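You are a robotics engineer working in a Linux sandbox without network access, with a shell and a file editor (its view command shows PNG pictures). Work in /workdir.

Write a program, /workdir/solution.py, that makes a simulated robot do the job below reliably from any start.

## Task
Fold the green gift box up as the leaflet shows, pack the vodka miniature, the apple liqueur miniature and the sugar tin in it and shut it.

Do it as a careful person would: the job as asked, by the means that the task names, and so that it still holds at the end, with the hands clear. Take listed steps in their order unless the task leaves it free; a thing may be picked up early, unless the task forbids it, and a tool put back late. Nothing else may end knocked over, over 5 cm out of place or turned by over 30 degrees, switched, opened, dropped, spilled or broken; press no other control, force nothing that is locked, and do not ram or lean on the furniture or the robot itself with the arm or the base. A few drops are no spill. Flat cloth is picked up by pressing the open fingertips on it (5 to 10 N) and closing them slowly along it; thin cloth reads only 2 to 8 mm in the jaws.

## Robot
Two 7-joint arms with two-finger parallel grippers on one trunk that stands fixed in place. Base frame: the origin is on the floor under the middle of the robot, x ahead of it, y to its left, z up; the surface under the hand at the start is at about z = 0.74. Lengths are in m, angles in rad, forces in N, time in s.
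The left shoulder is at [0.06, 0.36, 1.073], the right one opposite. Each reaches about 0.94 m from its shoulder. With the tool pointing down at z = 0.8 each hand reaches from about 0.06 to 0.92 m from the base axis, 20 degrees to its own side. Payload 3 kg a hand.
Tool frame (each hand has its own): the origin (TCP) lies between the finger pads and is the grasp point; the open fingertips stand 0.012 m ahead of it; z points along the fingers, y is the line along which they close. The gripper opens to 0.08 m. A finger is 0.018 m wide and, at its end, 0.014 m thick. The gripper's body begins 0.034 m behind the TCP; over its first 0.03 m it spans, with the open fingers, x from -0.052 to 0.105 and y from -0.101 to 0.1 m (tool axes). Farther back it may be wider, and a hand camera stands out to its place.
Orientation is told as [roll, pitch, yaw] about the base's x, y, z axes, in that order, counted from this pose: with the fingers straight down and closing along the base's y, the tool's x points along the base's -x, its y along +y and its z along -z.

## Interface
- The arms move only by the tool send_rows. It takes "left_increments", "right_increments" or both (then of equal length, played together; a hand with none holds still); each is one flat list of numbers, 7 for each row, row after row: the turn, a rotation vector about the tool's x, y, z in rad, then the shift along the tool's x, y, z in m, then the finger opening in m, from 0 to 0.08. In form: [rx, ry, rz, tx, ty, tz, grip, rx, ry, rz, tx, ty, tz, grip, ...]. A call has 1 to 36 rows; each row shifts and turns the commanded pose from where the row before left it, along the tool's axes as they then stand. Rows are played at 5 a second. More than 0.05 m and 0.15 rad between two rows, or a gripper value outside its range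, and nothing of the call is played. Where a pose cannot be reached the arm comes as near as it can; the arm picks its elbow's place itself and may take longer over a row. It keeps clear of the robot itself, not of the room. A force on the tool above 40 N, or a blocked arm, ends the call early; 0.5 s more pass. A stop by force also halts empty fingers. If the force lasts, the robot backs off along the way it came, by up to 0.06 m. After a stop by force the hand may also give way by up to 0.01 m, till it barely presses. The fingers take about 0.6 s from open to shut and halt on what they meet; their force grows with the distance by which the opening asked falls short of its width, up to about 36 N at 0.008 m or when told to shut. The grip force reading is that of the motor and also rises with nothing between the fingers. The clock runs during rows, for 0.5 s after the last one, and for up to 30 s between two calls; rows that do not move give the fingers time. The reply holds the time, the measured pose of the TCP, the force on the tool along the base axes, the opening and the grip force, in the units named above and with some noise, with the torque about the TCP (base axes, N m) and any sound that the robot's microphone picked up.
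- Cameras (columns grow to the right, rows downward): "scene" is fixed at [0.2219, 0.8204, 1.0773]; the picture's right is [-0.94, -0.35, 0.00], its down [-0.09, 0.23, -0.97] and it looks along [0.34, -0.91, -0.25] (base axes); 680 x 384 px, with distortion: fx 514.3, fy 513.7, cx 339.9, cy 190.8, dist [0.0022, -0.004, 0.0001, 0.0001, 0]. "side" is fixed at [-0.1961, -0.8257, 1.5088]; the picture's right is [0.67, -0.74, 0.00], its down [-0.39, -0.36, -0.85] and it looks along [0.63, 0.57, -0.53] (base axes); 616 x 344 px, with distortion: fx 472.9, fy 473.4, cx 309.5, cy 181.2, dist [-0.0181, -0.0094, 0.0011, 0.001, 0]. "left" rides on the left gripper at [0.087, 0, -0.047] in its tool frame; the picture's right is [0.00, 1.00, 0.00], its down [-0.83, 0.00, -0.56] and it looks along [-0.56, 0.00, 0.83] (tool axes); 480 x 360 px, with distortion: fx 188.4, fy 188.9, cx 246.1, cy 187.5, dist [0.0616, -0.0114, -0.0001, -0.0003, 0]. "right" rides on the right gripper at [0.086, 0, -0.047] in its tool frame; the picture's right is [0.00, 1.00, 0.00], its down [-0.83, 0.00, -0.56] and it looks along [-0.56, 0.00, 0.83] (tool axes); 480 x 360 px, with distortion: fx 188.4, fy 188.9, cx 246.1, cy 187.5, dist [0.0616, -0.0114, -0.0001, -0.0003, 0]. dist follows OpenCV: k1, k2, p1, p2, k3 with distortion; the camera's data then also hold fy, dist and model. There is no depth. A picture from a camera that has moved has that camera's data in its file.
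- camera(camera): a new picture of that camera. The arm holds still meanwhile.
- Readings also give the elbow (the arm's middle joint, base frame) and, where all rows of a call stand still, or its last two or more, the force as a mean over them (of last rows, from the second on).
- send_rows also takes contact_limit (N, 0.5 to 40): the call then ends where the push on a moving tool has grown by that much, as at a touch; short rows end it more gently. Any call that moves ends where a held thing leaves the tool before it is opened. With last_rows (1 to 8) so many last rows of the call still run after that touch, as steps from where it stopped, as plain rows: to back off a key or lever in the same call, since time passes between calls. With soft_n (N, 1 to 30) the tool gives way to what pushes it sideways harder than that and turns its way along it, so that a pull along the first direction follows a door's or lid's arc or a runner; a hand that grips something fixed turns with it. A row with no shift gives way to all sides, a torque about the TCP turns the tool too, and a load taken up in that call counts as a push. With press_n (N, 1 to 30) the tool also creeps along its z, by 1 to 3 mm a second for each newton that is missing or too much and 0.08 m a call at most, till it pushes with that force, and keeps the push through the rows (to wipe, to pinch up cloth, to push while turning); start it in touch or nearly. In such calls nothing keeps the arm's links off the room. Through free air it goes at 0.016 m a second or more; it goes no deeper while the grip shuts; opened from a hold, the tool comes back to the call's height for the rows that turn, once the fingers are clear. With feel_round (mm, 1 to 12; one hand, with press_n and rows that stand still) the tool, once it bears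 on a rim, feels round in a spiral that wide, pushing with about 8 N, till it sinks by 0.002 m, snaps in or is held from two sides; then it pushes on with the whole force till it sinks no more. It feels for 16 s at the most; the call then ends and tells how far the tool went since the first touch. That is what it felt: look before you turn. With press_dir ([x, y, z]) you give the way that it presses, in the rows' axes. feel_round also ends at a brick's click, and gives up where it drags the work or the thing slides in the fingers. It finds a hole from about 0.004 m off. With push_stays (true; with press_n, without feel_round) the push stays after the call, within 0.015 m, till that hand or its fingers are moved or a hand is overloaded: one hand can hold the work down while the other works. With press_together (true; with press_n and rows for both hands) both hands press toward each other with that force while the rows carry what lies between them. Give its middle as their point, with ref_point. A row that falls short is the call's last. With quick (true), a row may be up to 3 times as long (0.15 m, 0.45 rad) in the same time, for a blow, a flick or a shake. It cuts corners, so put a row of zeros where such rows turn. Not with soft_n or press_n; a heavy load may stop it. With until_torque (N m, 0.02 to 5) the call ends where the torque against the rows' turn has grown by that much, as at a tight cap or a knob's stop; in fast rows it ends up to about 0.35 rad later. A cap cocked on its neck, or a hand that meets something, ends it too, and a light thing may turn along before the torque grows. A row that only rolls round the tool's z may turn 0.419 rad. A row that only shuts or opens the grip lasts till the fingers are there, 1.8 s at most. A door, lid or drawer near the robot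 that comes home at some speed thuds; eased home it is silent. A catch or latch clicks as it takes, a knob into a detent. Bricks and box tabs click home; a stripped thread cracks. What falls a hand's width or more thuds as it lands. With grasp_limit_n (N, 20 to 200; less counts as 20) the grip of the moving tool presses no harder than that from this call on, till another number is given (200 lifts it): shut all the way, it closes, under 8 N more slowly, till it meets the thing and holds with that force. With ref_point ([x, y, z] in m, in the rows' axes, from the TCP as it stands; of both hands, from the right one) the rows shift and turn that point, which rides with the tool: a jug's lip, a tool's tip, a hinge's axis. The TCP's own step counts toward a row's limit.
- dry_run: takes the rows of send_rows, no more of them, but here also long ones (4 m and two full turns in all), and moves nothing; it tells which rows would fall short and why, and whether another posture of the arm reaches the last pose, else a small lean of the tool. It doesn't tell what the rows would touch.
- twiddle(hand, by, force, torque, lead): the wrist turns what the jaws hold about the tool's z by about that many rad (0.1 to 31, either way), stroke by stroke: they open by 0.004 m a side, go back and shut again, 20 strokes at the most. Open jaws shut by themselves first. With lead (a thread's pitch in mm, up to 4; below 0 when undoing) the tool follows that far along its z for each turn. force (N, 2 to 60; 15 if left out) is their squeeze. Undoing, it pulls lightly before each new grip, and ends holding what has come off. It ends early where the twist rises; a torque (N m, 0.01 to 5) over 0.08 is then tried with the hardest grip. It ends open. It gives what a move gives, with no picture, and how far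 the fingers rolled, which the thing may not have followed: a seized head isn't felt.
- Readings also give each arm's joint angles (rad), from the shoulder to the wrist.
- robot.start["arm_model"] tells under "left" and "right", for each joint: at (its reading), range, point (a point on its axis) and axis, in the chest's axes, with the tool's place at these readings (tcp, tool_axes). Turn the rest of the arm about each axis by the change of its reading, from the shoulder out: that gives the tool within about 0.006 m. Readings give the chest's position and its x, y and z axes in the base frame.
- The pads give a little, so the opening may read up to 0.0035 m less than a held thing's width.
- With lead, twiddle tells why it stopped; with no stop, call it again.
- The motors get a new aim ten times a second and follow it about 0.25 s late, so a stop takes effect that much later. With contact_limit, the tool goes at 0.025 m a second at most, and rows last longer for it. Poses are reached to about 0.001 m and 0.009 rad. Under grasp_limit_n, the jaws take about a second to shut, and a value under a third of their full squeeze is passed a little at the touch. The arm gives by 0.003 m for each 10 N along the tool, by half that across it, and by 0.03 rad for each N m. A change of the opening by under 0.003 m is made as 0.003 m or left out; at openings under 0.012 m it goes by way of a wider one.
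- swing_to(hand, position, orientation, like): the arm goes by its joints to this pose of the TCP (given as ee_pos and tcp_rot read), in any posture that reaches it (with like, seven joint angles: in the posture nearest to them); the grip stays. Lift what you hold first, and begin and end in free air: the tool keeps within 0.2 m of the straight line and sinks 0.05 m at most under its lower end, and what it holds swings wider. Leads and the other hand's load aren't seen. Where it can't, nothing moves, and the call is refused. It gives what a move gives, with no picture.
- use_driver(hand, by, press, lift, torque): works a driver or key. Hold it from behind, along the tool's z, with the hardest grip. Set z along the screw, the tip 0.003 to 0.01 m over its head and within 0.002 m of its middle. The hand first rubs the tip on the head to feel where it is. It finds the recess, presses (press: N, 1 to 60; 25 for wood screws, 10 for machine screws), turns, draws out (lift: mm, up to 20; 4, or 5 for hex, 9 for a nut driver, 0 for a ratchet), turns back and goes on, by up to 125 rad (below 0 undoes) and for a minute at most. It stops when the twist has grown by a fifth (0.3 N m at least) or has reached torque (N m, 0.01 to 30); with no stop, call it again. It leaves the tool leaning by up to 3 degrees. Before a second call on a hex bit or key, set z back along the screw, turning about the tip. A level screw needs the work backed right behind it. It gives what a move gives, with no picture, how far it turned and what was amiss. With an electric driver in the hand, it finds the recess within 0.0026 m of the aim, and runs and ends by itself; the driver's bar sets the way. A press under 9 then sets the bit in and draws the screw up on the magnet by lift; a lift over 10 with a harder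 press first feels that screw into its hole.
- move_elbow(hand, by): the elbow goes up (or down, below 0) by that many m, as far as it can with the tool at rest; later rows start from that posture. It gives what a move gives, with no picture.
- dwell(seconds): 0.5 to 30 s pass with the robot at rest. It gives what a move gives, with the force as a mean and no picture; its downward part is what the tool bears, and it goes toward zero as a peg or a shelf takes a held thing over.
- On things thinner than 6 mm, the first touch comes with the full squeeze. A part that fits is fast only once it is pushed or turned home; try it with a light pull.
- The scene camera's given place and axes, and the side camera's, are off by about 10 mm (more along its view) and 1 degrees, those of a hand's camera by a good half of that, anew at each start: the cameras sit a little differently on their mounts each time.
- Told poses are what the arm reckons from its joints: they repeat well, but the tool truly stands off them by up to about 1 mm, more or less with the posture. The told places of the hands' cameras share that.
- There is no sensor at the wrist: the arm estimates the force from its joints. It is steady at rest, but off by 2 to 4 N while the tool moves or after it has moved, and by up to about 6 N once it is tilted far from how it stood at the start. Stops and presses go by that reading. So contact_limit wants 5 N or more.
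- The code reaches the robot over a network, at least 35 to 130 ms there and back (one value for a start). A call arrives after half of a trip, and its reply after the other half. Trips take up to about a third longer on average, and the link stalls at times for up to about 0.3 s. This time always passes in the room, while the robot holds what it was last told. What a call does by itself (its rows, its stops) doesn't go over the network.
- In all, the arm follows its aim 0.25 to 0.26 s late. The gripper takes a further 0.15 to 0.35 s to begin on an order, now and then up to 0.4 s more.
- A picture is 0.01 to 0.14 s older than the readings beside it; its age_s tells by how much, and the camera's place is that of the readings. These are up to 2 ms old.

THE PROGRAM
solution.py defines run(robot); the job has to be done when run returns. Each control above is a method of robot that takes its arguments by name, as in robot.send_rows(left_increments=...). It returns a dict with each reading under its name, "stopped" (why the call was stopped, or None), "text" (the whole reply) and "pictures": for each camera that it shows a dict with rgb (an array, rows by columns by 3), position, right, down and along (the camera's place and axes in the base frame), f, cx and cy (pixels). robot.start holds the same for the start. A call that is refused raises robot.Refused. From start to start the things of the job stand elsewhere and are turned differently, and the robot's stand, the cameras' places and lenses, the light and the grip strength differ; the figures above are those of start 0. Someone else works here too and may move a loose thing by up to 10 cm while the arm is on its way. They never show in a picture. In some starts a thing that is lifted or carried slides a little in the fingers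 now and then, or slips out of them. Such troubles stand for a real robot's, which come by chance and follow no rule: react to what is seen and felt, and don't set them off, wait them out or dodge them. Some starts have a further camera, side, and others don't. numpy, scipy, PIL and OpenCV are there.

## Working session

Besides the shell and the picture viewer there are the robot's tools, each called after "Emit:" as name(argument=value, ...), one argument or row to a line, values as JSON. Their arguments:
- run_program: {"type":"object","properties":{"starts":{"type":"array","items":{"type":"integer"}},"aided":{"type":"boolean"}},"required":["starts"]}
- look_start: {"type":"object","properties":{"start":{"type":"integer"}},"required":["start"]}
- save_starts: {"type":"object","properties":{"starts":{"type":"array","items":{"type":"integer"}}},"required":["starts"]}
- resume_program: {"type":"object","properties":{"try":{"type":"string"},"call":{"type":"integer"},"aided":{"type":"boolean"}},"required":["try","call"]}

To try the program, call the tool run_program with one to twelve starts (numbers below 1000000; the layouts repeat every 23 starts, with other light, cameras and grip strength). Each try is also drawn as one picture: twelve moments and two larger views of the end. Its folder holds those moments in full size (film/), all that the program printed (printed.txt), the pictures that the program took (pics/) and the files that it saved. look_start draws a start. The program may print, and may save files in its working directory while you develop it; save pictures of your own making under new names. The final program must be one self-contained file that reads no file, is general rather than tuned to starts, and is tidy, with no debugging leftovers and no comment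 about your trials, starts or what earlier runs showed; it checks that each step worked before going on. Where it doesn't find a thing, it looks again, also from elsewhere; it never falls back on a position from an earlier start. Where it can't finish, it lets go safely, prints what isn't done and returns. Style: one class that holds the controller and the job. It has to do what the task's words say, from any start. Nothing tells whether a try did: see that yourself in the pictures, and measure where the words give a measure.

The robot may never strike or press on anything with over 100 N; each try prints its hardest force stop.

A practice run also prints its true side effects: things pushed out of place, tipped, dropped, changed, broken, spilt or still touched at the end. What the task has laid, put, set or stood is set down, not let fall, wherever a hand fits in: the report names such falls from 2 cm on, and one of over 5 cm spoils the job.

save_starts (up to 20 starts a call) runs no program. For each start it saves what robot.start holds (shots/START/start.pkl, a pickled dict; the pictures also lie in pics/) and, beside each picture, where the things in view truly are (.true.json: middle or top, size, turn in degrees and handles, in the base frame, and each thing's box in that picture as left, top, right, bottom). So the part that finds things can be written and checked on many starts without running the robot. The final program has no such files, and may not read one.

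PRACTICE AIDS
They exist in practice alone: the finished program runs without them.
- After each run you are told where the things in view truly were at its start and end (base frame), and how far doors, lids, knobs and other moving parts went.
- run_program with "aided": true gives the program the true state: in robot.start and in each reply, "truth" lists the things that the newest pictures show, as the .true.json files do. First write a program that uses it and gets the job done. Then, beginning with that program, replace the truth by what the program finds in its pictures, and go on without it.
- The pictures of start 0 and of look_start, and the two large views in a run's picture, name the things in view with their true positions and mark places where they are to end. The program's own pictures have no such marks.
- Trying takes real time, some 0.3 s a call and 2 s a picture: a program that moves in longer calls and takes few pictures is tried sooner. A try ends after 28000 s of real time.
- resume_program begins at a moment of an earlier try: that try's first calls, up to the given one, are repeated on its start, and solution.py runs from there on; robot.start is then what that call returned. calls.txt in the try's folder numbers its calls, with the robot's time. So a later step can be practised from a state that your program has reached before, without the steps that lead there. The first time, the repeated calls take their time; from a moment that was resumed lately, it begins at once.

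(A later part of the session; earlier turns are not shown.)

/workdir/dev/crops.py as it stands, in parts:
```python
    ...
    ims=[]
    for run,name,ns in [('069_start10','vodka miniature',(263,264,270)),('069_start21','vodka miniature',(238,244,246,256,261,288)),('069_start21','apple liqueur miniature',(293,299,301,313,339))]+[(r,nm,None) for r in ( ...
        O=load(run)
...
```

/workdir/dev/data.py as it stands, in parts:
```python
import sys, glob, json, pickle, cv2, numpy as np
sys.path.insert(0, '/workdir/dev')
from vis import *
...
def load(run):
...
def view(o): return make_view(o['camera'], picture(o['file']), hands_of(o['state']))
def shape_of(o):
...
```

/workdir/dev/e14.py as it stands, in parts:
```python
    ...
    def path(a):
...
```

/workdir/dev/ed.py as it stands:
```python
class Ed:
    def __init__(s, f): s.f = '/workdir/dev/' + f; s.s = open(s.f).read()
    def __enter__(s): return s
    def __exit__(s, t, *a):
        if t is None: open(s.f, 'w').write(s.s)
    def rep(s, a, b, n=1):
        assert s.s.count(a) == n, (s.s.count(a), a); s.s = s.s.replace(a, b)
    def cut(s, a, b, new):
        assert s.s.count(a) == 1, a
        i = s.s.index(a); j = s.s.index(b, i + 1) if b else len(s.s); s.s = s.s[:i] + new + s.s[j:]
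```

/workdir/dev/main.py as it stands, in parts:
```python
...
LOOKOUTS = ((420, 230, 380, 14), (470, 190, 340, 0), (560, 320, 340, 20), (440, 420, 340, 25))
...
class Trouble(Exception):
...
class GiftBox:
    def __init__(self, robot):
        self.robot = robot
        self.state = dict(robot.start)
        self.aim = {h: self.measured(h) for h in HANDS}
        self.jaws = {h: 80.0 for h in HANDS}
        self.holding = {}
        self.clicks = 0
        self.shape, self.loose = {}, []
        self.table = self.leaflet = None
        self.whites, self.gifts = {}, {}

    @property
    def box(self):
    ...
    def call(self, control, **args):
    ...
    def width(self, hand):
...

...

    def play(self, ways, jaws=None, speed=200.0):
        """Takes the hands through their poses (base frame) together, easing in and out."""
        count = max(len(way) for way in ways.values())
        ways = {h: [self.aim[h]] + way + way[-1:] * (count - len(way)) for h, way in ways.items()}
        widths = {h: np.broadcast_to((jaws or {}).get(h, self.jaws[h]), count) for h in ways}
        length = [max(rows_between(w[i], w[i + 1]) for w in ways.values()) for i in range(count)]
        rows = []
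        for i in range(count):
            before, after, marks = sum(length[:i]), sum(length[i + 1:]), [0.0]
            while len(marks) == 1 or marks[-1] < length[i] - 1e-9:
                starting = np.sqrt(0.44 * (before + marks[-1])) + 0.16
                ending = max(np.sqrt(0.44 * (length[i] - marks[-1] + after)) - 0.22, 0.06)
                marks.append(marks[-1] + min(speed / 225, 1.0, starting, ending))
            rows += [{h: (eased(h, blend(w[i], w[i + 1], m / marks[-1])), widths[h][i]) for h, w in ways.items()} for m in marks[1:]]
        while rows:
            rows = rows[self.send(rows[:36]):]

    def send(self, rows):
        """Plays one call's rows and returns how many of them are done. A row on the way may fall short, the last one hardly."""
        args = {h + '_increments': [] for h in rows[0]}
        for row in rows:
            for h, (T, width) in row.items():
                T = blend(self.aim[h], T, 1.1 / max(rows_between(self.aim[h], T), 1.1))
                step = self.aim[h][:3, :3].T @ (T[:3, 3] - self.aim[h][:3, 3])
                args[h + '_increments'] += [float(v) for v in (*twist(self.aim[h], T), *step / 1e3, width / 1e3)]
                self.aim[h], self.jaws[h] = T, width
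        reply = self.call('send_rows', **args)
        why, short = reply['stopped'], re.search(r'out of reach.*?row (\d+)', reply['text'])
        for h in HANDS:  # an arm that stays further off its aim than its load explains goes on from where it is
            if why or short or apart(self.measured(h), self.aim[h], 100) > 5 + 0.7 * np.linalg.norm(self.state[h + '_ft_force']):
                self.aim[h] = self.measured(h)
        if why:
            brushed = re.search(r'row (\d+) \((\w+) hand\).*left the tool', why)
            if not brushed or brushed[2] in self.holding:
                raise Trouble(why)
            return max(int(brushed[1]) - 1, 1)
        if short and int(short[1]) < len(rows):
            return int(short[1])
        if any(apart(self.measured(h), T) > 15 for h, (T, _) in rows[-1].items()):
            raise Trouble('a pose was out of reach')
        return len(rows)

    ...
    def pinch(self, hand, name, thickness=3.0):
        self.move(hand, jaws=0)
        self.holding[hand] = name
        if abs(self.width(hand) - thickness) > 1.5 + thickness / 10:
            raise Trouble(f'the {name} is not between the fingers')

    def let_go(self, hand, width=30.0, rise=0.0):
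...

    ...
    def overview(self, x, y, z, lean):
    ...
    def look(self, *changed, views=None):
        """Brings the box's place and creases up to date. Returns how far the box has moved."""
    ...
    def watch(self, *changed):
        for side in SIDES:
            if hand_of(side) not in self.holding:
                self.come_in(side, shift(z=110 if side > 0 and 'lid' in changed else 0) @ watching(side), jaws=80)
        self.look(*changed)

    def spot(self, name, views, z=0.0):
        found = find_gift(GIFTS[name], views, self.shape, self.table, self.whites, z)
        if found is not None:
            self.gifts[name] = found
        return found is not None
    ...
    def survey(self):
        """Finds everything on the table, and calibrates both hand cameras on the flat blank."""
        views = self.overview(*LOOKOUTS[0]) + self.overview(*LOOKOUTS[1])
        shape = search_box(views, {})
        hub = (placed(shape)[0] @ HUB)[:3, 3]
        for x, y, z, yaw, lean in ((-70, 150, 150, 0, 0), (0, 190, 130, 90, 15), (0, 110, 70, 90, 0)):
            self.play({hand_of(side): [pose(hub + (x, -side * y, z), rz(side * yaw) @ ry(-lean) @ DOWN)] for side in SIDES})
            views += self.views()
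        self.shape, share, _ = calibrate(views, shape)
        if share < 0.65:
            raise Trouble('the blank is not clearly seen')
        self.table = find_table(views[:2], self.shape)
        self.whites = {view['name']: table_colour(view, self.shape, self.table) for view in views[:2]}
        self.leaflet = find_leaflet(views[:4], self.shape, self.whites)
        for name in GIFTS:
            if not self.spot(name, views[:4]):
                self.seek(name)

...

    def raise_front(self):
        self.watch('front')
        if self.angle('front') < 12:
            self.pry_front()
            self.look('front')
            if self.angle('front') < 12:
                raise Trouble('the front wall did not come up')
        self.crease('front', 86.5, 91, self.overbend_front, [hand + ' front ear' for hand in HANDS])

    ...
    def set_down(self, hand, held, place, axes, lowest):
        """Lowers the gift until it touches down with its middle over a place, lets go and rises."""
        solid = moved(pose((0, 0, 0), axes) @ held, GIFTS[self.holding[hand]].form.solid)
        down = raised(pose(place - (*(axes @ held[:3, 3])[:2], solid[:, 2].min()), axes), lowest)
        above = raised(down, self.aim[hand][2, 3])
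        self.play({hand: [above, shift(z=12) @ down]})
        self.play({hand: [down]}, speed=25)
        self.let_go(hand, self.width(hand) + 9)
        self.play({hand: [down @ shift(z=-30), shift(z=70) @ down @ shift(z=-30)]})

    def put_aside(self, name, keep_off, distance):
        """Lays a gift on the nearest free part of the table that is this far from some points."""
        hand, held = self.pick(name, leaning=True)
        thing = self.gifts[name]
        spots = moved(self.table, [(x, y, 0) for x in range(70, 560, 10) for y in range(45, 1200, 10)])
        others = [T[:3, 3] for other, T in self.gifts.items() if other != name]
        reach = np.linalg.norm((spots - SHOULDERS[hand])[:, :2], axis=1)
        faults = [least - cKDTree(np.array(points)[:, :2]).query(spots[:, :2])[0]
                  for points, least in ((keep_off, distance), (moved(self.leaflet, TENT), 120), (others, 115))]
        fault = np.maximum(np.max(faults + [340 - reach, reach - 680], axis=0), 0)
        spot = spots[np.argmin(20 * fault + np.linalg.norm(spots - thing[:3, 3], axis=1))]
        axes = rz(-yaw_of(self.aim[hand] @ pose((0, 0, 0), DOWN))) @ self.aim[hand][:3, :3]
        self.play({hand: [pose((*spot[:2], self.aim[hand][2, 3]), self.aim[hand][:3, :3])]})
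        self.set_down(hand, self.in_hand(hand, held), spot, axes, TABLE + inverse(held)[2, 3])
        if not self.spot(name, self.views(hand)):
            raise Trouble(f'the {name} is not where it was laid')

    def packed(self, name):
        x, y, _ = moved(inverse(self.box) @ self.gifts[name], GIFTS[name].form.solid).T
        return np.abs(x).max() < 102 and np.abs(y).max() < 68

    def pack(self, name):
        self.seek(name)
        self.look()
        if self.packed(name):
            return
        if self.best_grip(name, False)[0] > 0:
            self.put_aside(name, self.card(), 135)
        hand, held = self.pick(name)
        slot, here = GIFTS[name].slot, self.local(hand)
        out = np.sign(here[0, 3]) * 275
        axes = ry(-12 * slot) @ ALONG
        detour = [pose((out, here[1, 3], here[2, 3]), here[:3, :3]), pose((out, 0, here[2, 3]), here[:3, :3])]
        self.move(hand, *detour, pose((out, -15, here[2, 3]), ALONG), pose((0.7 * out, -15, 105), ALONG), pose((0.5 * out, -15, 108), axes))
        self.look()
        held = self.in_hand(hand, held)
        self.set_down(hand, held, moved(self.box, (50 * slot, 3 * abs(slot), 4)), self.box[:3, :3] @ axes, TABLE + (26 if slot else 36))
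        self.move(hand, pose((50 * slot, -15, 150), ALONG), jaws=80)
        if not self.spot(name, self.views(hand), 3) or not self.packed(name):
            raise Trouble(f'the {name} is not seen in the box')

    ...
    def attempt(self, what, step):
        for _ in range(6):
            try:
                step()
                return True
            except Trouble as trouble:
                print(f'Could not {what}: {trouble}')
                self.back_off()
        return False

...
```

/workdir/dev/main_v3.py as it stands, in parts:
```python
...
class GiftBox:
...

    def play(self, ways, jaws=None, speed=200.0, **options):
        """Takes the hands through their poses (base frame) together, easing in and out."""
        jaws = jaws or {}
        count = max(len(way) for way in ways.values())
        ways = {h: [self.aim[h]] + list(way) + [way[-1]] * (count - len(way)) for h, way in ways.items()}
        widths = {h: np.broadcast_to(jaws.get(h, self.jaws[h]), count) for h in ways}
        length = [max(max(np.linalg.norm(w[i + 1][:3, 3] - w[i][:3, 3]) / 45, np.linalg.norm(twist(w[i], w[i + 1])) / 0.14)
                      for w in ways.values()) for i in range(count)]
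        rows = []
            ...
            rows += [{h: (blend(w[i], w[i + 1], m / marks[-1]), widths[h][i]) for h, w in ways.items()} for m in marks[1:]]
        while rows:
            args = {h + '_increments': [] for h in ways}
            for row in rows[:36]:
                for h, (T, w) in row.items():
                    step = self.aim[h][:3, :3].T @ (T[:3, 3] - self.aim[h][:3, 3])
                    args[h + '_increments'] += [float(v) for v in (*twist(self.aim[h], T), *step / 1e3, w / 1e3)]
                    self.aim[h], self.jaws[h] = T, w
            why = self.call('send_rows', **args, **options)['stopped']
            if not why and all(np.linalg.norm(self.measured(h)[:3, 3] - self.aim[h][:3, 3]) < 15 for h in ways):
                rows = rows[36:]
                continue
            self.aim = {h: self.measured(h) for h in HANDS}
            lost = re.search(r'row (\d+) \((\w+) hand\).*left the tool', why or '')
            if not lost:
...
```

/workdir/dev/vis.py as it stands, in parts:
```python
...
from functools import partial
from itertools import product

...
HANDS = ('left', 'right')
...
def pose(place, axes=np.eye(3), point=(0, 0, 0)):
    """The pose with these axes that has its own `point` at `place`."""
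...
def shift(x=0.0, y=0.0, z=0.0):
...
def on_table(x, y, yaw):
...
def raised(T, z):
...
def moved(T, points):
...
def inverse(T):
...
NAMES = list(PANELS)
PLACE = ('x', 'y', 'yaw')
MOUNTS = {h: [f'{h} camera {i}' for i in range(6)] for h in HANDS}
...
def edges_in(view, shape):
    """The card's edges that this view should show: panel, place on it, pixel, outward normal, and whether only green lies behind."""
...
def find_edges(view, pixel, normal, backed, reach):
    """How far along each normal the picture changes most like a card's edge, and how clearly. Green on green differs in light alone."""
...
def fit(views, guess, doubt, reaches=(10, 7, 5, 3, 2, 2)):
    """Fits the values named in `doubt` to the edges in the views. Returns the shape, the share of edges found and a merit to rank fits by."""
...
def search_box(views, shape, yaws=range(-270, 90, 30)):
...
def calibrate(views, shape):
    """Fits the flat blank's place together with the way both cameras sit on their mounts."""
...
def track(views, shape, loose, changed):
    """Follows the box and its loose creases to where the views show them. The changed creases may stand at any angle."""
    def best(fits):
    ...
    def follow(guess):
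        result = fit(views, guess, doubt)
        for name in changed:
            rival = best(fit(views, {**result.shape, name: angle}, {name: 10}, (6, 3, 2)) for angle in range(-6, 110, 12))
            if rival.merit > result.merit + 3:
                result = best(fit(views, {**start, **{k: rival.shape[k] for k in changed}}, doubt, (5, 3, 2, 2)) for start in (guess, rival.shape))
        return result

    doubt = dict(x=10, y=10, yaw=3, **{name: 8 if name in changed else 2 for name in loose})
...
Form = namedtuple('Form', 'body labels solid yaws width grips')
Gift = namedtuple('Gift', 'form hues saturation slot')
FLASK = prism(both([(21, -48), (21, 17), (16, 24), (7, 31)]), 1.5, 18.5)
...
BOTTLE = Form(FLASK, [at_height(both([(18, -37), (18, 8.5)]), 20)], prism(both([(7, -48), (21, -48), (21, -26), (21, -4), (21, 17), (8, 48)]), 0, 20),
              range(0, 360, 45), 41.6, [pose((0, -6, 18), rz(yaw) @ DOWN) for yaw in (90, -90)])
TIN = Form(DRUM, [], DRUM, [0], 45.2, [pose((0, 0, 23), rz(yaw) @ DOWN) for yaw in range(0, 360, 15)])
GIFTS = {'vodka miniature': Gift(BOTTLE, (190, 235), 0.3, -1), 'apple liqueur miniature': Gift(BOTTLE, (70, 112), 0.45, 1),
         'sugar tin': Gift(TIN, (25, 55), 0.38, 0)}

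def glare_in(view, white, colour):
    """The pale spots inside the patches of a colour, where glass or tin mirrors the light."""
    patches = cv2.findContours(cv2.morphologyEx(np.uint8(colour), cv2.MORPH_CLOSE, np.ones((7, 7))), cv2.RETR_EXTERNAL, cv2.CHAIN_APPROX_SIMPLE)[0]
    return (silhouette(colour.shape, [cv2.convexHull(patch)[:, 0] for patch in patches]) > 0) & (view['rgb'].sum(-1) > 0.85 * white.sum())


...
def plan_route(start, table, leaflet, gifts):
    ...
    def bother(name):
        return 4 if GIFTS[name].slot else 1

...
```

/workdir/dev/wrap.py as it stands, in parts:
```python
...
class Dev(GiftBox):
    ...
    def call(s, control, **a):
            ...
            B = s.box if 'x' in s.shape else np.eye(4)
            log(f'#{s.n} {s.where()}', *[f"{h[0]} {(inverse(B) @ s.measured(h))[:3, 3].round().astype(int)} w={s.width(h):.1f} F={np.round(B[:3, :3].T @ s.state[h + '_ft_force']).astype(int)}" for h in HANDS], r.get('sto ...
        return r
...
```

View /workdir/v/m.png

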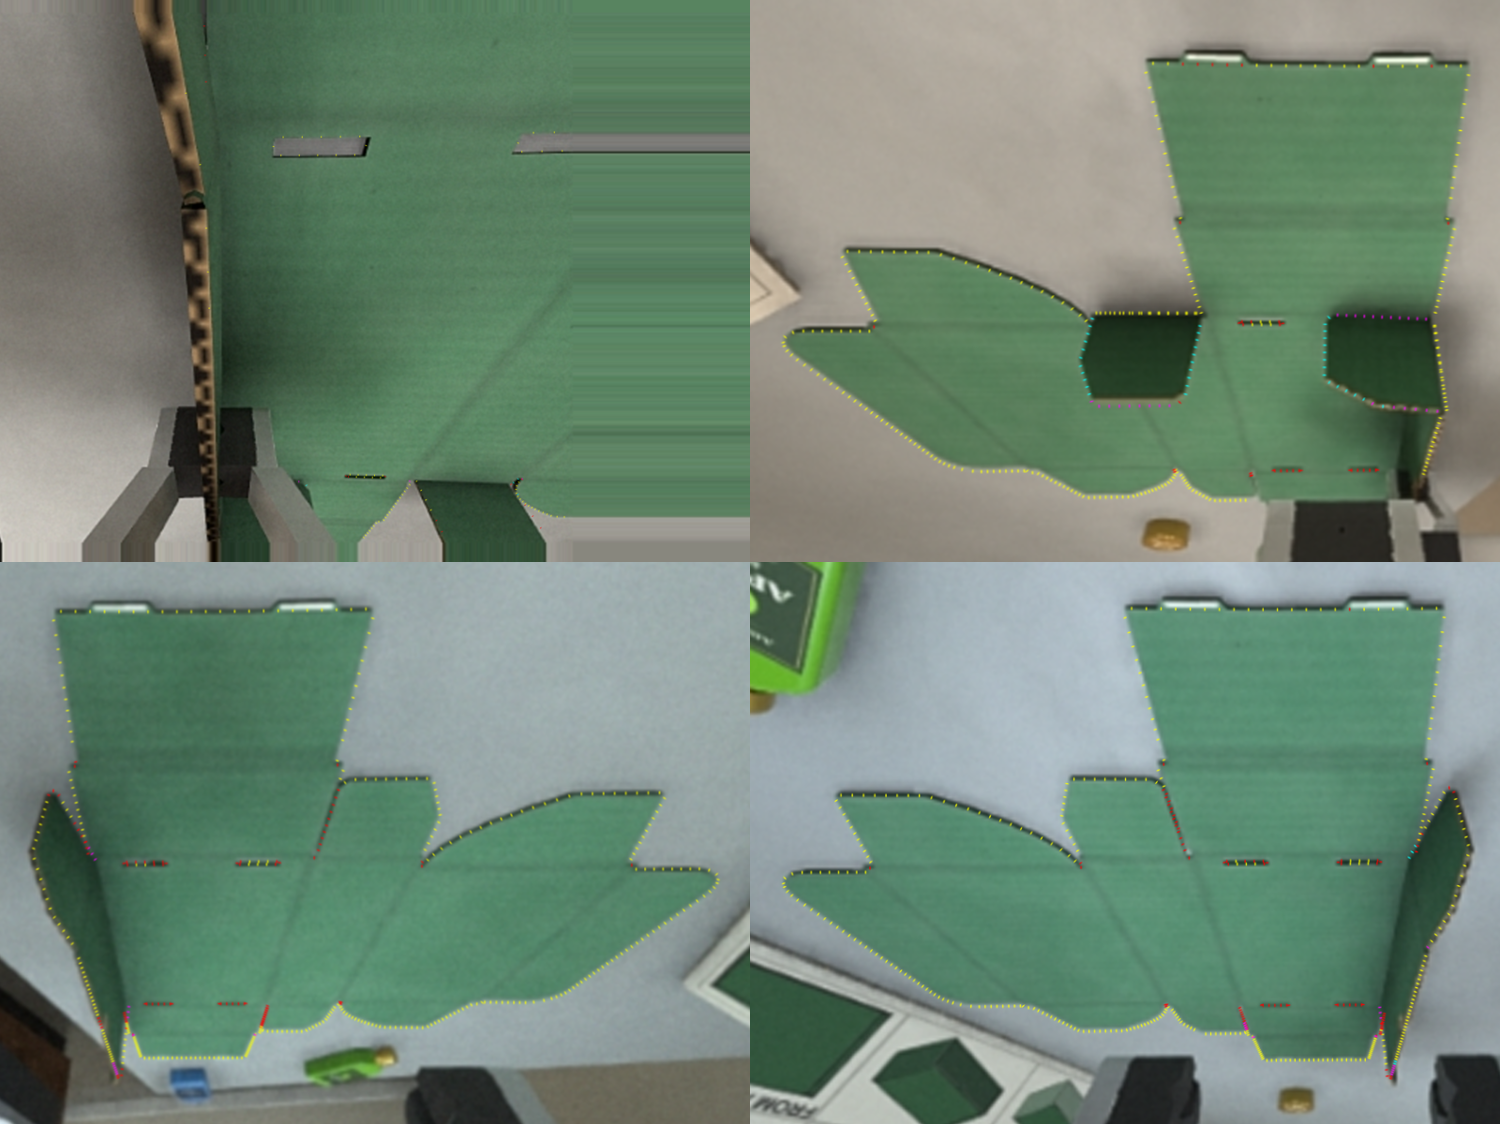

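```bash
cd /workdir; cat > dev/why.py <<'E'
"""python3 dev/why.py RUN n : merit per panel for the tracked and the true angles"""
import sys; sys.path.insert(0,'/workdir/dev')
from data import *
O={o['n']:o for o in load(sys.argv[1])}; n=int(sys.argv[2]); b=O[n]; vs=[view(O[n-1]),view(b)]
r=track(vs,b['shape'],b['loose']+[k for k in b['changed'] if k not in b['loose']],b['changed']); t=shape_of(b)
print(sys.argv[1:],{k:(round(b['shape'].get(k,0)),round(r.shape[k]),t.get(k)) for k in b['changed']})
alt=fit(vs,{**r.shape,**{k:t[k] for k in b['changed'] if k in t}},dict(x=5,y=5,yaw=2,**{k:2 for k in b['changed']}),(3,2,2))
res=[]
for s in (r.shape,alt.shape):
    d={}
    for v in vs:
        panel,local,pixel,normal,backed,size=edges_in(v,s)
        if not len(panel): continue
        off,clear=find_edges(v,pixel,normal,backed,2); f=(clear>.3)&(abs(off)<1.5)
        for p in set(panel):
            for k in (0,1):
                m=(panel==p)&(backed==k)
                if m.any(): d[v['name'][0],NAMES[p],k]=(round(float((size*f)[m].sum())),round(float(size[m].sum())))
    res.append(d)
print('  merit',round(r.merit),round(alt.merit),*[f"{'/'.join(map(str,k))} {res[0].get(k,(0,0))}>{res[1].get(k,(0,0))};" for k in sorted({*res[0],*res[1]}) if np.abs(np.subtract(res[0].get(k,(0,0)),res[1].get(k,(0,0)))).max()>2])
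E
python3 dev/why.py 069_start3 143; python3 dev/why.py 070_start21 200; python3 dev/why.py 070_start11 224
```

```text
['069_start3', '143'] {'right front ear': (88, 18, 86.0)}
  merit 158 148 r/front/0 (0, 5)>(0, 13); r/right front ear/0 (0, 0)>(0, 9); r/right front ear/1 (0, 0)>(1, 18);
['070_start21', '200'] {'left back ear': (86, 18, 79.9), 'left wall': (0, -3, 0.4), 'left top': (0, 2, -0.2), 'left inner': (0, 8, -0.3)}
  merit 105 136 l/back/0 (0, 1)>(2, 8); l/base/0 (0, 15)>(0, 7); l/front/0 (12, 16)>(15, 16); l/left back ear/0 (0, 0)>(4, 11); l/left back ear/1 (0, 0)>(0, 16); l/left wing/0 (1, 8)>(7, 8); r/left back ear/0 (0, 4)>(5, 5); r/left back ear/1 (0, 5)>(4, 8); r/left inner/0 (2, 4)>(1, 1);
['070_start11', '224'] {'back': (25, 26, 26.3)}
  merit 27 23 r/right back ear/0 (3, 9)>(0, 7);
```

```bash
cd /workdir/dev; python3 - <<'E'
from ed import Ed
with Ed('vis.py') as e:
    e.cut("        for name in changed:\n            rival","        return result\n",'''        for _ in range(2):
            before = result
            for name in changed:
                rival = best(fit(views, {**result.shape, name: angle}, {name: 10}, (6, 3, 2)) for angle in range(-6, 110, 12))
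                if rival.merit > result.merit + 7:
                    result = best(fit(views, {**start, **{k: rival.shape[k] for k in changed}}, doubt, (5, 3, 2, 2)) for start in (guess, rival.shape))
            if result is before:
                break
''')
E
cd ..; python3 - <<'E'
import sys; sys.path.insert(0,'/workdir/dev')
from data import *
import vis
np.set_printoptions(precision=1,suppress=True,linewidth=200)
real=vis.find_edges
for run in ('070_start11','069_start11','070_start4','070_start2','069_start0','070_start7'):
    O=load(run); cal=[view(o) for o in O[:10]]; s0=search_box(cal[:4],{}); b=next(o for o in O if 'raise_front' in o['by'] and o['camera']=='right'); a=O[O.index(b)-1] if False else next(o for o in O if o['n']==b['n']-1)
    for bias in (0,.3,.6):
        def fe(*x):
            o,c=real(*x); return o+bias,c
        vis.find_edges=fe
        r=calibrate(cal,s0); s=r.shape; res=[]
        for v in cal:
            panel,local,pixel,normal,backed,size=edges_in(v,s); o,c=fe(v,pixel,normal,backed,2); m=(c>.3); res.append((np.mean(o[m]),np.std(o[m])))
        res=np.array(res)
        e=[(inverse(b['true'])@on_table(*(fit([view(x)],{**b['shape'],**{k:v for k,v in s.items() if k not in PLACE}},dict(x=10,y=10,yaw=3)).shape[k] for k in PLACE)))[:2,3] for x in (a,b)]
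        print(run,bias,(inverse(O[9]['true'])@on_table(*(s[k] for k in PLACE)))[:2,3],'later L,R',*e,'res',(res[:,0]*10).round().astype(int),round(res[:,1].mean(),3),*[np.array([s[k] for k in MOUNTS[h]]) for h in HANDS])
E
```

```text
070_start11 0 [ 1.3 -0.6] later L,R [ 3.1 -0.5] [2.  0.3] res [-4 -4 -7 -4 -2  0  0  0  1  0] 0.459 [-0.5  5.8  1.5 -0.4  0.5  0.1] [  4.3   2.2 -13.8   0.3   0.6   0.3]
070_start11 0.3 [ 1.4 -0.8] later L,R [ 2.7 -1.2] [2.6 0.1] res [-2 -1 -4 -2  0  1  2  1  2  1] 0.431 [-0.7  5.7  1.9 -0.4  0.5  0.2] [  4.6   2.7 -13.6   0.4   0.6   0.3]
070_start11 0.6 [ 1.7 -0.9] later L,R [ 2.6 -1.6] [3.1 0. ] res [ 0  1 -1  0  1  2  4  2  3  1] 0.455 [-0.7  5.9  2.4 -0.3  0.5  0.2] [  5.1   3.  -13.4   0.5   0.5   0.4]
069_start11 0 [ 1.4 -0.7] later L,R [ 3.  -1.1] [ 2.1 -0.2] res [-4 -4 -6 -4 -2 -1 -1 -1  3  0] 0.469 [-0.2  6.1  1.4 -0.3  0.4  0.1] [  4.3   2.4 -13.6   0.3   0.6   0.3]
069_start11 0.3 [ 1.6 -0.8] later L,R [ 2.6 -1.6] [ 2.6 -0.2] res [-2 -1 -4 -2  0  0  1  0  4  1] 0.447 [-0.4  6.1  2.  -0.3  0.4  0.2] [  4.6   2.8 -13.5   0.4   0.6   0.4]
069_start11 0.6 [ 1.7 -0.9] later L,R [ 2.5 -2. ] [ 3.1 -0.4] res [ 1  1 -1  0  1  2  2  2  4  2] 0.472 [-0.5  6.2  2.5 -0.3  0.4  0.2] [  5.2   3.1 -13.3   0.5   0.5   0.4]
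070_start4 0 [-0.1  0. ] later L,R [-0.6  0.2] [-0.6  0.6] res [-3 -2 -4 -3 -1 -2  0 -1  1  0] 0.425 [-2.5 -0.2  5.4 -0.1  0.2  0. ] [ 4.   0.9  2.7 -0.1  0.2  0.1]
070_start4 0.3 [-0.1 -0.1] later L,R [-0.8  0.2] [-0.4  0.4] res [ 0  0 -1 -1  0  0  1  1  1  1] 0.413 [-2.7  0.2  5.7  0.   0.2  0. ] [ 4.3  1.3  3.  -0.   0.2  0. ]
070_start4 0.6 [-0.2 -0.1] later L,R [-1.   0.2] [-0.2  0.2] res [2 3 1 1 1 1 3 2 2 2] 0.451 [-2.9  0.5  6.   0.1  0.2  0.1] [ 4.4  1.6  3.4  0.   0.2 -0. ]
070_start2 0 [-0.  0.] later L,R [ 0.  -0.5] [ 0.5 -0.1] res [-3 -2 -3 -3 -2 -1  0 -1  1  0] 0.406 [-2.8 -1.4  6.9 -0.4 -0.2 -0.4] [ 8.2 -0.9 10.4 -0.8  0.2  0.3]
070_start2 0.3 [ 0.1 -0.1] later L,R [-0.  -0.5] [0.7 0. ] res [-1  0 -1 -1 -1  1  1  0  2  0] 0.399 [-3.  -1.1  7.3 -0.3 -0.2 -0.3] [ 8.5 -0.6 10.7 -0.7  0.2  0.2]
070_start2 0.6 [ 0.2 -0.2] later L,R [-0.1 -0.8] [ 1.1 -0. ] res [2 3 1 1 1 2 3 1 2 1] 0.437 [-3.2 -0.9  7.8 -0.3 -0.2 -0.2] [ 9.  -0.4 10.9 -0.6  0.1  0.2]
069_start0 0 [0.1 0. ] later L,R [-0.1  0.2] [0.3 0.4] res [-3 -2 -3 -2 -2  0 -1  1  0  0] 0.413 [-0.1  8.2  7.6  0.7  0.4 -0.6] [ 3.3  3.3 -0.8  0.2  0.3  0. ]
069_start0 0.3 [0.1 0.2] later L,R [-0.2  0. ] [0.3 0.3] res [-1  0 -1  0  0  0  1  1  0  0] 0.418 [-0.5  8.4  8.   0.7  0.4 -0.6] [ 3.6  3.5 -0.2  0.2  0.3  0. ]
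069_start0 0.6 [0.3 0.2] later L,R [-0.4 -0.2] [ 0.4 -0.1] res [1 2 1 2 1 0 3 2 1 2] 0.436 [-0.8  8.4  8.4  0.7  0.4 -0.6] [4.1 3.8 0.2 0.3 0.3 0. ]
070_start7 0 [0.4 0.2] later L,R [-0.1 -1.3] [ 0.2 -0.8] res [-3 -2 -3 -2 -1  0 -1  0  2  0] 0.413 [ 4.9  0.4  4.9  0.   0.4 -0.1] [ 1.7 -1.5  6.4 -0.4 -0.2 -0.2]
070_start7 0.3 [0.5 0.1] later L,R [-0.1 -1.3] [ 0.5 -0.8] res [ 0  0 -1  0  0  1  1  1  2  1] 0.412 [ 4.7  0.7  5.3  0.1  0.4 -0.1] [ 2.1 -1.3  6.7 -0.3 -0.3 -0.2]
070_start7 0.6 [0.8 0. ] later L,R [-0.  -1.3] [ 0.9 -0.8] res [2 2 1 2 2 2 2 2 2 1] 0.462 [4.8 1.  5.9 0.1 0.3 0. ] [ 2.6 -1.1  6.9 -0.2 -0.3 -0.2]
```

```bash
cd /workdir; for r in runs/069* runs/070*; do grep -h "Could not" $r/printed.txt | cut -c11-150 | uniq -c | sed "s|^ *|${r#runs/} |"; done | grep -v "row 6"; grep -h HELD runs/069*/log.txt runs/070*/log.txt | cut -c1-150 | awk 'NR<=45'
```

```text
069_start10 4 pack the vodka miniature: the vodka miniature is no longer where it was
069_start11 4 raise the front wall: a pose was out of reach
069_start21 1 pack the vodka miniature: the vodka miniature is no longer where it was
069_start21 4 pack the apple liqueur miniature: the apple liqueur miniature is no longer where it was
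069_start3 1 fold the right ears in: stopped in row 8 (left hand): the held thing left the tool; the commanded pose is now the measured one
069_start3 1 fold the right ears in: the right front ear does not stay folded
069_start3 1 pack the vodka miniature: stopped in row 8 (right hand): the held thing left the tool; the commanded pose is now the measured one
069_start5 1 close the left side: the left wall did not come up
070_start1 1 fold the left ears in: stopped in row 5 (right hand): the held thing left the tool; the commanded pose is now the measured one
070_start1 1 pack the apple liqueur miniature: the apple liqueur miniature is no longer where it was
070_start11 1 raise the front wall: the front wall did not come up
070_start11 1 fold the left ears in: the left back ear does not stay folded
070_start11 6 bend the right wing: a pose was out of reach
070_start2 1 pack the vodka miniature: the vodka miniature is no longer where it was
070_start4 1 close the left side: a pose was out of reach
070_start7 1 raise the back and close the right side: the tabs of the right side did not click home
#34 HELD [-0.  0. 23.] [ 1.5  0.  22.9] [0. 4. 0.] (array([ 1.3,  0.1, 13.5]), 0)
#295 HELD [-6.  0. 18.] [-6.9  0.  18.5] [ 0. -0.  0.] (array([-3.5, -0.4,  7.9]), 12)
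#321 HELD [ 6.  0. 18.] [ 5.5  0.  18. ] [ 2. -0. -0.] (array([ 7.4, -0.2,  8.4]), 12)
#347 HELD [-0.  0. 23.] [ 0.9  0.  22.9] [ 0.   4.5 -0. ] (array([ 1.6,  0.1, 13.6]), 0)
#35 HELD [-0.  0. 23.] [ 2.2  0.  23. ] [0. 3. 0.] (array([ 2.9, -0.2, 13.4]), 0)
#320 HELD [-6.  0. 18.] [-6.8  0.  18.4] [-0.  0.  0.] (array([-4.3, -0.9,  7.9]), 12)
#346 HELD [-6.  0. 18.] [-6.4  0.  17.9] [ 0.5 -0.  -0. ] (array([-4.6, -0.1,  8.2]), 12)
#372 HELD [-0.  0. 23.] [ 0.5  0.  22.7] [-0.  4. -0.] (array([ 1.7, -0.1, 12.7]), 0)
#251 HELD [ 6.  -6.  24.3] [ 4.9 -6.  26.3] [0. 0. 0.] (array([ 7.2, -1.1, 15.6]), 0)
#282 HELD [ 6.  0. 18.] [ 4.6 -0.  19. ] [ 0. -0. -0.] (array([ 6.4, -0.1,  8.9]), 12)
#236 HELD [-6.  0. 18.] [-6.9  0.  18.9] [ 1. -0. -0.] (array([-2.6,  0.6,  8.5]), 12)
#262 HELD [ 6.  0. 18.] [ 7.   0.  17.8] [ 1.7  0.  -0. ] (array([7.8, 0.1, 9.2]), 12)
#288 HELD [-0.  0. 23.] [ 1.7  0.  22.4] [-0.   4.5  0. ] (array([ 1.8, -0.2, 13.8]), 0)
#34 HELD [-0.  0. 23.] [ 0.3  0.  23. ] [0. 3. 0.] (array([ 1. ,  0.1, 13.1]), 0)
#330 HELD [-0.5  0.  19. ] [-5.  0. 17.] [-17.  -0.   0.] (array([ 2.2,  0. , 10.1]), 0)
#369 HELD [ 6.  0. 18.] [ 3.3  0.  19.1] [-0.5 -0.   0. ] (array([5.6, 0.8, 7.8]), 12)
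#395 HELD [ 6.  0. 18.] [ 4.6  0.  18.8] [ 0.3 -0.   0. ] (array([6.4, 0.4, 8.1]), 12)
#421 HELD [-0.  0. 23.] [ 0.8  0.  23.3] [-0.  3. -0.] (array([ 1.5,  0.2, 12.9]), 0)
#269 HELD [-6.  0. 18.] [-6.6 -0.  18. ] [0. 0. 0.] (array([-4.4, -0.3,  8.5]), 12)
#295 HELD [-6.  0. 18.] [-7.   0.  23.4] [ 4.8  0.  -0. ] (array([-1.6, -0.1, 11.6]), 13)
#321 HELD [-0.  0. 23.] [ 1.4  0.  23. ] [-0.   5.2  0. ] (array([ 0.8,  0. , 13.6]), 0)
#261 HELD [-6.  0. 18.] [-7.4  0.  17.9] [ 0.5 -0.   0. ] (array([-4.5,  0.7,  7.6]), 12)
#299 HELD [ 6.  -6.  24.3] [ 4.7 -6.  25.6] [1.  0.  0.2] (array([ 7.8, -0.7, 15.5]), 0)
#318 HELD [ 6.  0. 18.] [ 4.1  0.  19. ] [-0.  0.  0.] (array([6.9, 0.4, 8.2]), 12)
#344 HELD [-0.  0. 23.] [ 0.8  0.  23.2] [-0.   3.2 -0. ] (array([ 1.6,  0.8, 13.7]), 0)
#317 HELD [-6.  0. 18.] [-8.8 -0.  18.1] [ 1.2  0.  -0. ] (array([-6.5,  0.3,  6.5]), 13)
#343 HELD [-6.  0. 18.] [-6.3  0.  18.6] [-0.5 -0.   0. ] (array([-5.1,  0.3,  8. ]), 12)
#369 HELD [-0.  0. 23.] [ 1.8  0.  22.9] [ 0.  6. -0.] (array([ 1. ,  1.1, 14.2]), 0)
#257 HELD [-6.  0. 18.] [-6.  -0.  17.9] [-0.  0.  0.] (array([-4.1, -0.6,  8.3]), 12)
#283 HELD [-6.  0. 18.] [-8.1  0.  18. ] [ 0.  0. -0.] (array([-6. ,  0.2,  7.4]), 12)
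#309 HELD [-0.  0. 23.] [ 1.2  0.  22.9] [-0.   5.5  0. ] (array([ 1.2,  0. , 13.4]), 0)
#254 HELD [-6.  0. 18.] [-7.1  0.  18.4] [1. 0. 0.] (array([-4.1,  0.1,  7.6]), 12)
#280 HELD [-6.  0. 18.] [-6.  0. 18.] [ 0. -0.  0.] (array([-4.8, -0.5,  8. ]), 12)
#306 HELD [-0.  0. 23.] [-0.3  0.  22.4] [-0.   4.2  0. ] (array([ 1.3, -0.2, 12.7]), 0)
#250 HELD [ 6.  -6.  24.3] [ 6.9 -6.  24. ] [0.2 0.  0.1] (array([ 5.5, -1. , 15.1]), 0)
#269 HELD [ 6.  0. 18.] [ 5.6 -0.  18. ] [ 0.2  0.  -0. ] (array([7. , 0. , 7.5]), 12)
#295 HELD [ 6.  0. 18.] [ 5.9  0.  17.4] [0.5 0.  0. ] (array([6.2, 0.6, 7.9]), 12)
#321 HELD [-0.  0. 23.] [ 2.2  0.  22.6] [ 0.   5.8 -0. ] (array([ 2.4,  0.4, 12.9]), 0)
#263 HELD [-6.  0. 18.] [-8.1 -0.  19.3] [2. 0. 0.] (array([-3.2, -0.6,  7.3]), 12)
#289 HELD [-6.  0. 18.] [-6.2  0.  19.3] [-0.  0.  0.] (array([-4.1,  0.4,  8.2]), 12)
#315 HELD [-0.  0. 23.] [ 0.3  0.  22.7] [-0.  5.  0.] (array([ 0.4,  0.3, 13.1]), 0)
```

```bash
cd /workdir/dev; python3 - <<'E'
from ed import Ed
with Ed('vis.py') as e:
    e.rep("'form hues saturation slot')","'form hues saturation slots')")
    e.cut("GIFTS = {'vodka","\n\n\ndef glare_in","""GIFTS = {'vodka miniature': Gift(BOTTLE, (190, 235), 0.3, (-1, 1, 0)),
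         'apple liqueur miniature': Gift(BOTTLE, (70, 112), 0.45, (1, -1, 0)),
         'sugar tin': Gift(TIN, (25, 55), 0.38, (0, -1, 1))}""")
    e.rep("return 4 if GIFTS[name].slot else 1","return 4 if GIFTS[name].form is BOTTLE else 1")
    e.rep("from itertools import product","from itertools import cycle, product")
with Ed('main.py') as e:
    e.rep("    def play(self, ways, jaws=None, speed=200.0):","    def play(self, ways, jaws=None, speed=200.0, **options):")
    e.rep("rows = rows[self.send(rows[:36]):]","rows = rows[self.send(rows[:36], **options):]")
    e.rep("    def send(self, rows):","    def send(self, rows, **options):")
    e.rep("self.call('send_rows', **args)","self.call('send_rows', **args, **options)")
    e.rep('''        if abs(self.width(hand) - thickness) > 1.5 + thickness / 10:
            raise Trouble(f'the {name} is not between the fingers')
''','''        self.check_grip(hand, thickness)

    def check_grip(self, hand, thickness):
        if abs(self.width(hand) - thickness) > 1.5 + thickness / 10:
            raise Trouble(f'the {self.holding[hand]} is not between the fingers')
''')
    e.cut("        solid = moved(pose((0, 0, 0), axes) @ held,","    def put_aside",'''        form = GIFTS[self.holding[hand]].form
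        bottom = moved(pose((0, 0, 0), axes) @ held, form.solid)[:, 2].min()
        down = raised(pose(place - (*(axes @ held[:3, 3])[:2], bottom), axes), lowest)
        self.play({hand: [raised(down, self.aim[hand][2, 3]), shift(z=26) @ down]})
        self.check_grip(hand, form.width)
        with suppress(Trouble):
            self.play({hand: [down]}, speed=25, contact_limit=12.0)
        self.let_go(hand, self.width(hand) + 9)
        out = self.aim[hand] @ shift(z=-30)
        self.play({hand: [out, shift(z=70) @ out]})

''')
    e.cut("    def packed(self, name):","    def pack(self, name):",'''    def in_box(self, name):
        return moved(inverse(self.box) @ self.gifts[name], GIFTS[name].form.solid)

    def packed(self, name):
        return (np.abs(self.in_box(name)[:, :2]) < (102, 68)).all()

    def free_slot(self, name):
        """Which of the three places side by side in the box the other gifts leave most free."""
        x, y, _ = np.concatenate([self.in_box(other) for other in GIFTS if other != name]).T
        return min(GIFTS[name].slots, key=lambda slot: np.sum((np.abs(x - 50 * slot) < 23) & (np.abs(y) < 60)))

''')
    e.rep("slot, here = GIFTS[name].slot, self.local(hand)","slot, here = self.free_slot(name), self.local(hand)")
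    e.rep('''        self.whites, self.gifts = {}, {}
''','''        self.whites, self.gifts = {}, {}
        self.lookouts = cycle(LOOKOUTS)
''')
    e.rep('''jaws=80)
        self.look(*changed)
''','''jaws=80)
        try:
            self.look(*changed)
        except Trouble:
            self.look(*changed, views=self.overview(*next(self.lookouts)))
            raise
''')
    e.rep("views = self.overview(*LOOKOUTS[0]) + self.overview(*LOOKOUTS[1])","views = self.overview(*next(self.lookouts)) + self.overview(*next(self.lookouts))")
    e.rep("except Trouble as trouble:\n                print(f'Could","except (Trouble, ValueError, cv2.error) as trouble:\n                print(f'Could")
with Ed('wrap.py') as e:
    e.rep("if 'short' in l]","if 'short' in l or 'reach' in l]")
E
grep -n "\.slot\b" *.py | head; cd ..; python3 dev/dry.py 3 11 | cut -c1-200; ./st.sh
```

```text
gifteval.py:20:                if 'aside' in o['by'] and g.slot: continue
gifteval.py:29:            out.append((run,o['n'],name[:5],kind)+((99,0) if T is None else (np.linalg.norm((T-G)[:2,3]),abs(wrap(yaw_of(T)-yaw_of(G))) if g.slot else 0)))
main_v4.py:627:        slot, here = GIFTS[name].slot, self.local(hand)
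main_v5.py:632:        slot, here = GIFTS[name].slot, self.local(hand)
vis_v4.py:543:        return 4 if GIFTS[name].slot else 1
vis_v5.py:552:        return 4 if GIFTS[name].slot else 1
The box is folded, packed and shut.
3 calls 324 t 665 [446.  58. -87.]    sugar tin leaning=True fault 0 tilt 0 pry_front[0, 11, 40] overbend_front_ear {'left shoulder': 295} vodka miniature leaning=True fault 0 tilt 20
The box is folded, packed and shut.
11 calls 294 t 619 [390. 202. -93.]    pry_front {'right stand': 125} pry_front {'right stand': 126} overbend_front {'right stand': 121} hold_front {'left shoulder': 293} hover {'left shoulder': 294} 
```

```bash
cd /workdir; sed -i 's/g\.slot\b/g.slots[0]/g' dev/gifteval.py
```

```text
(no output)
```

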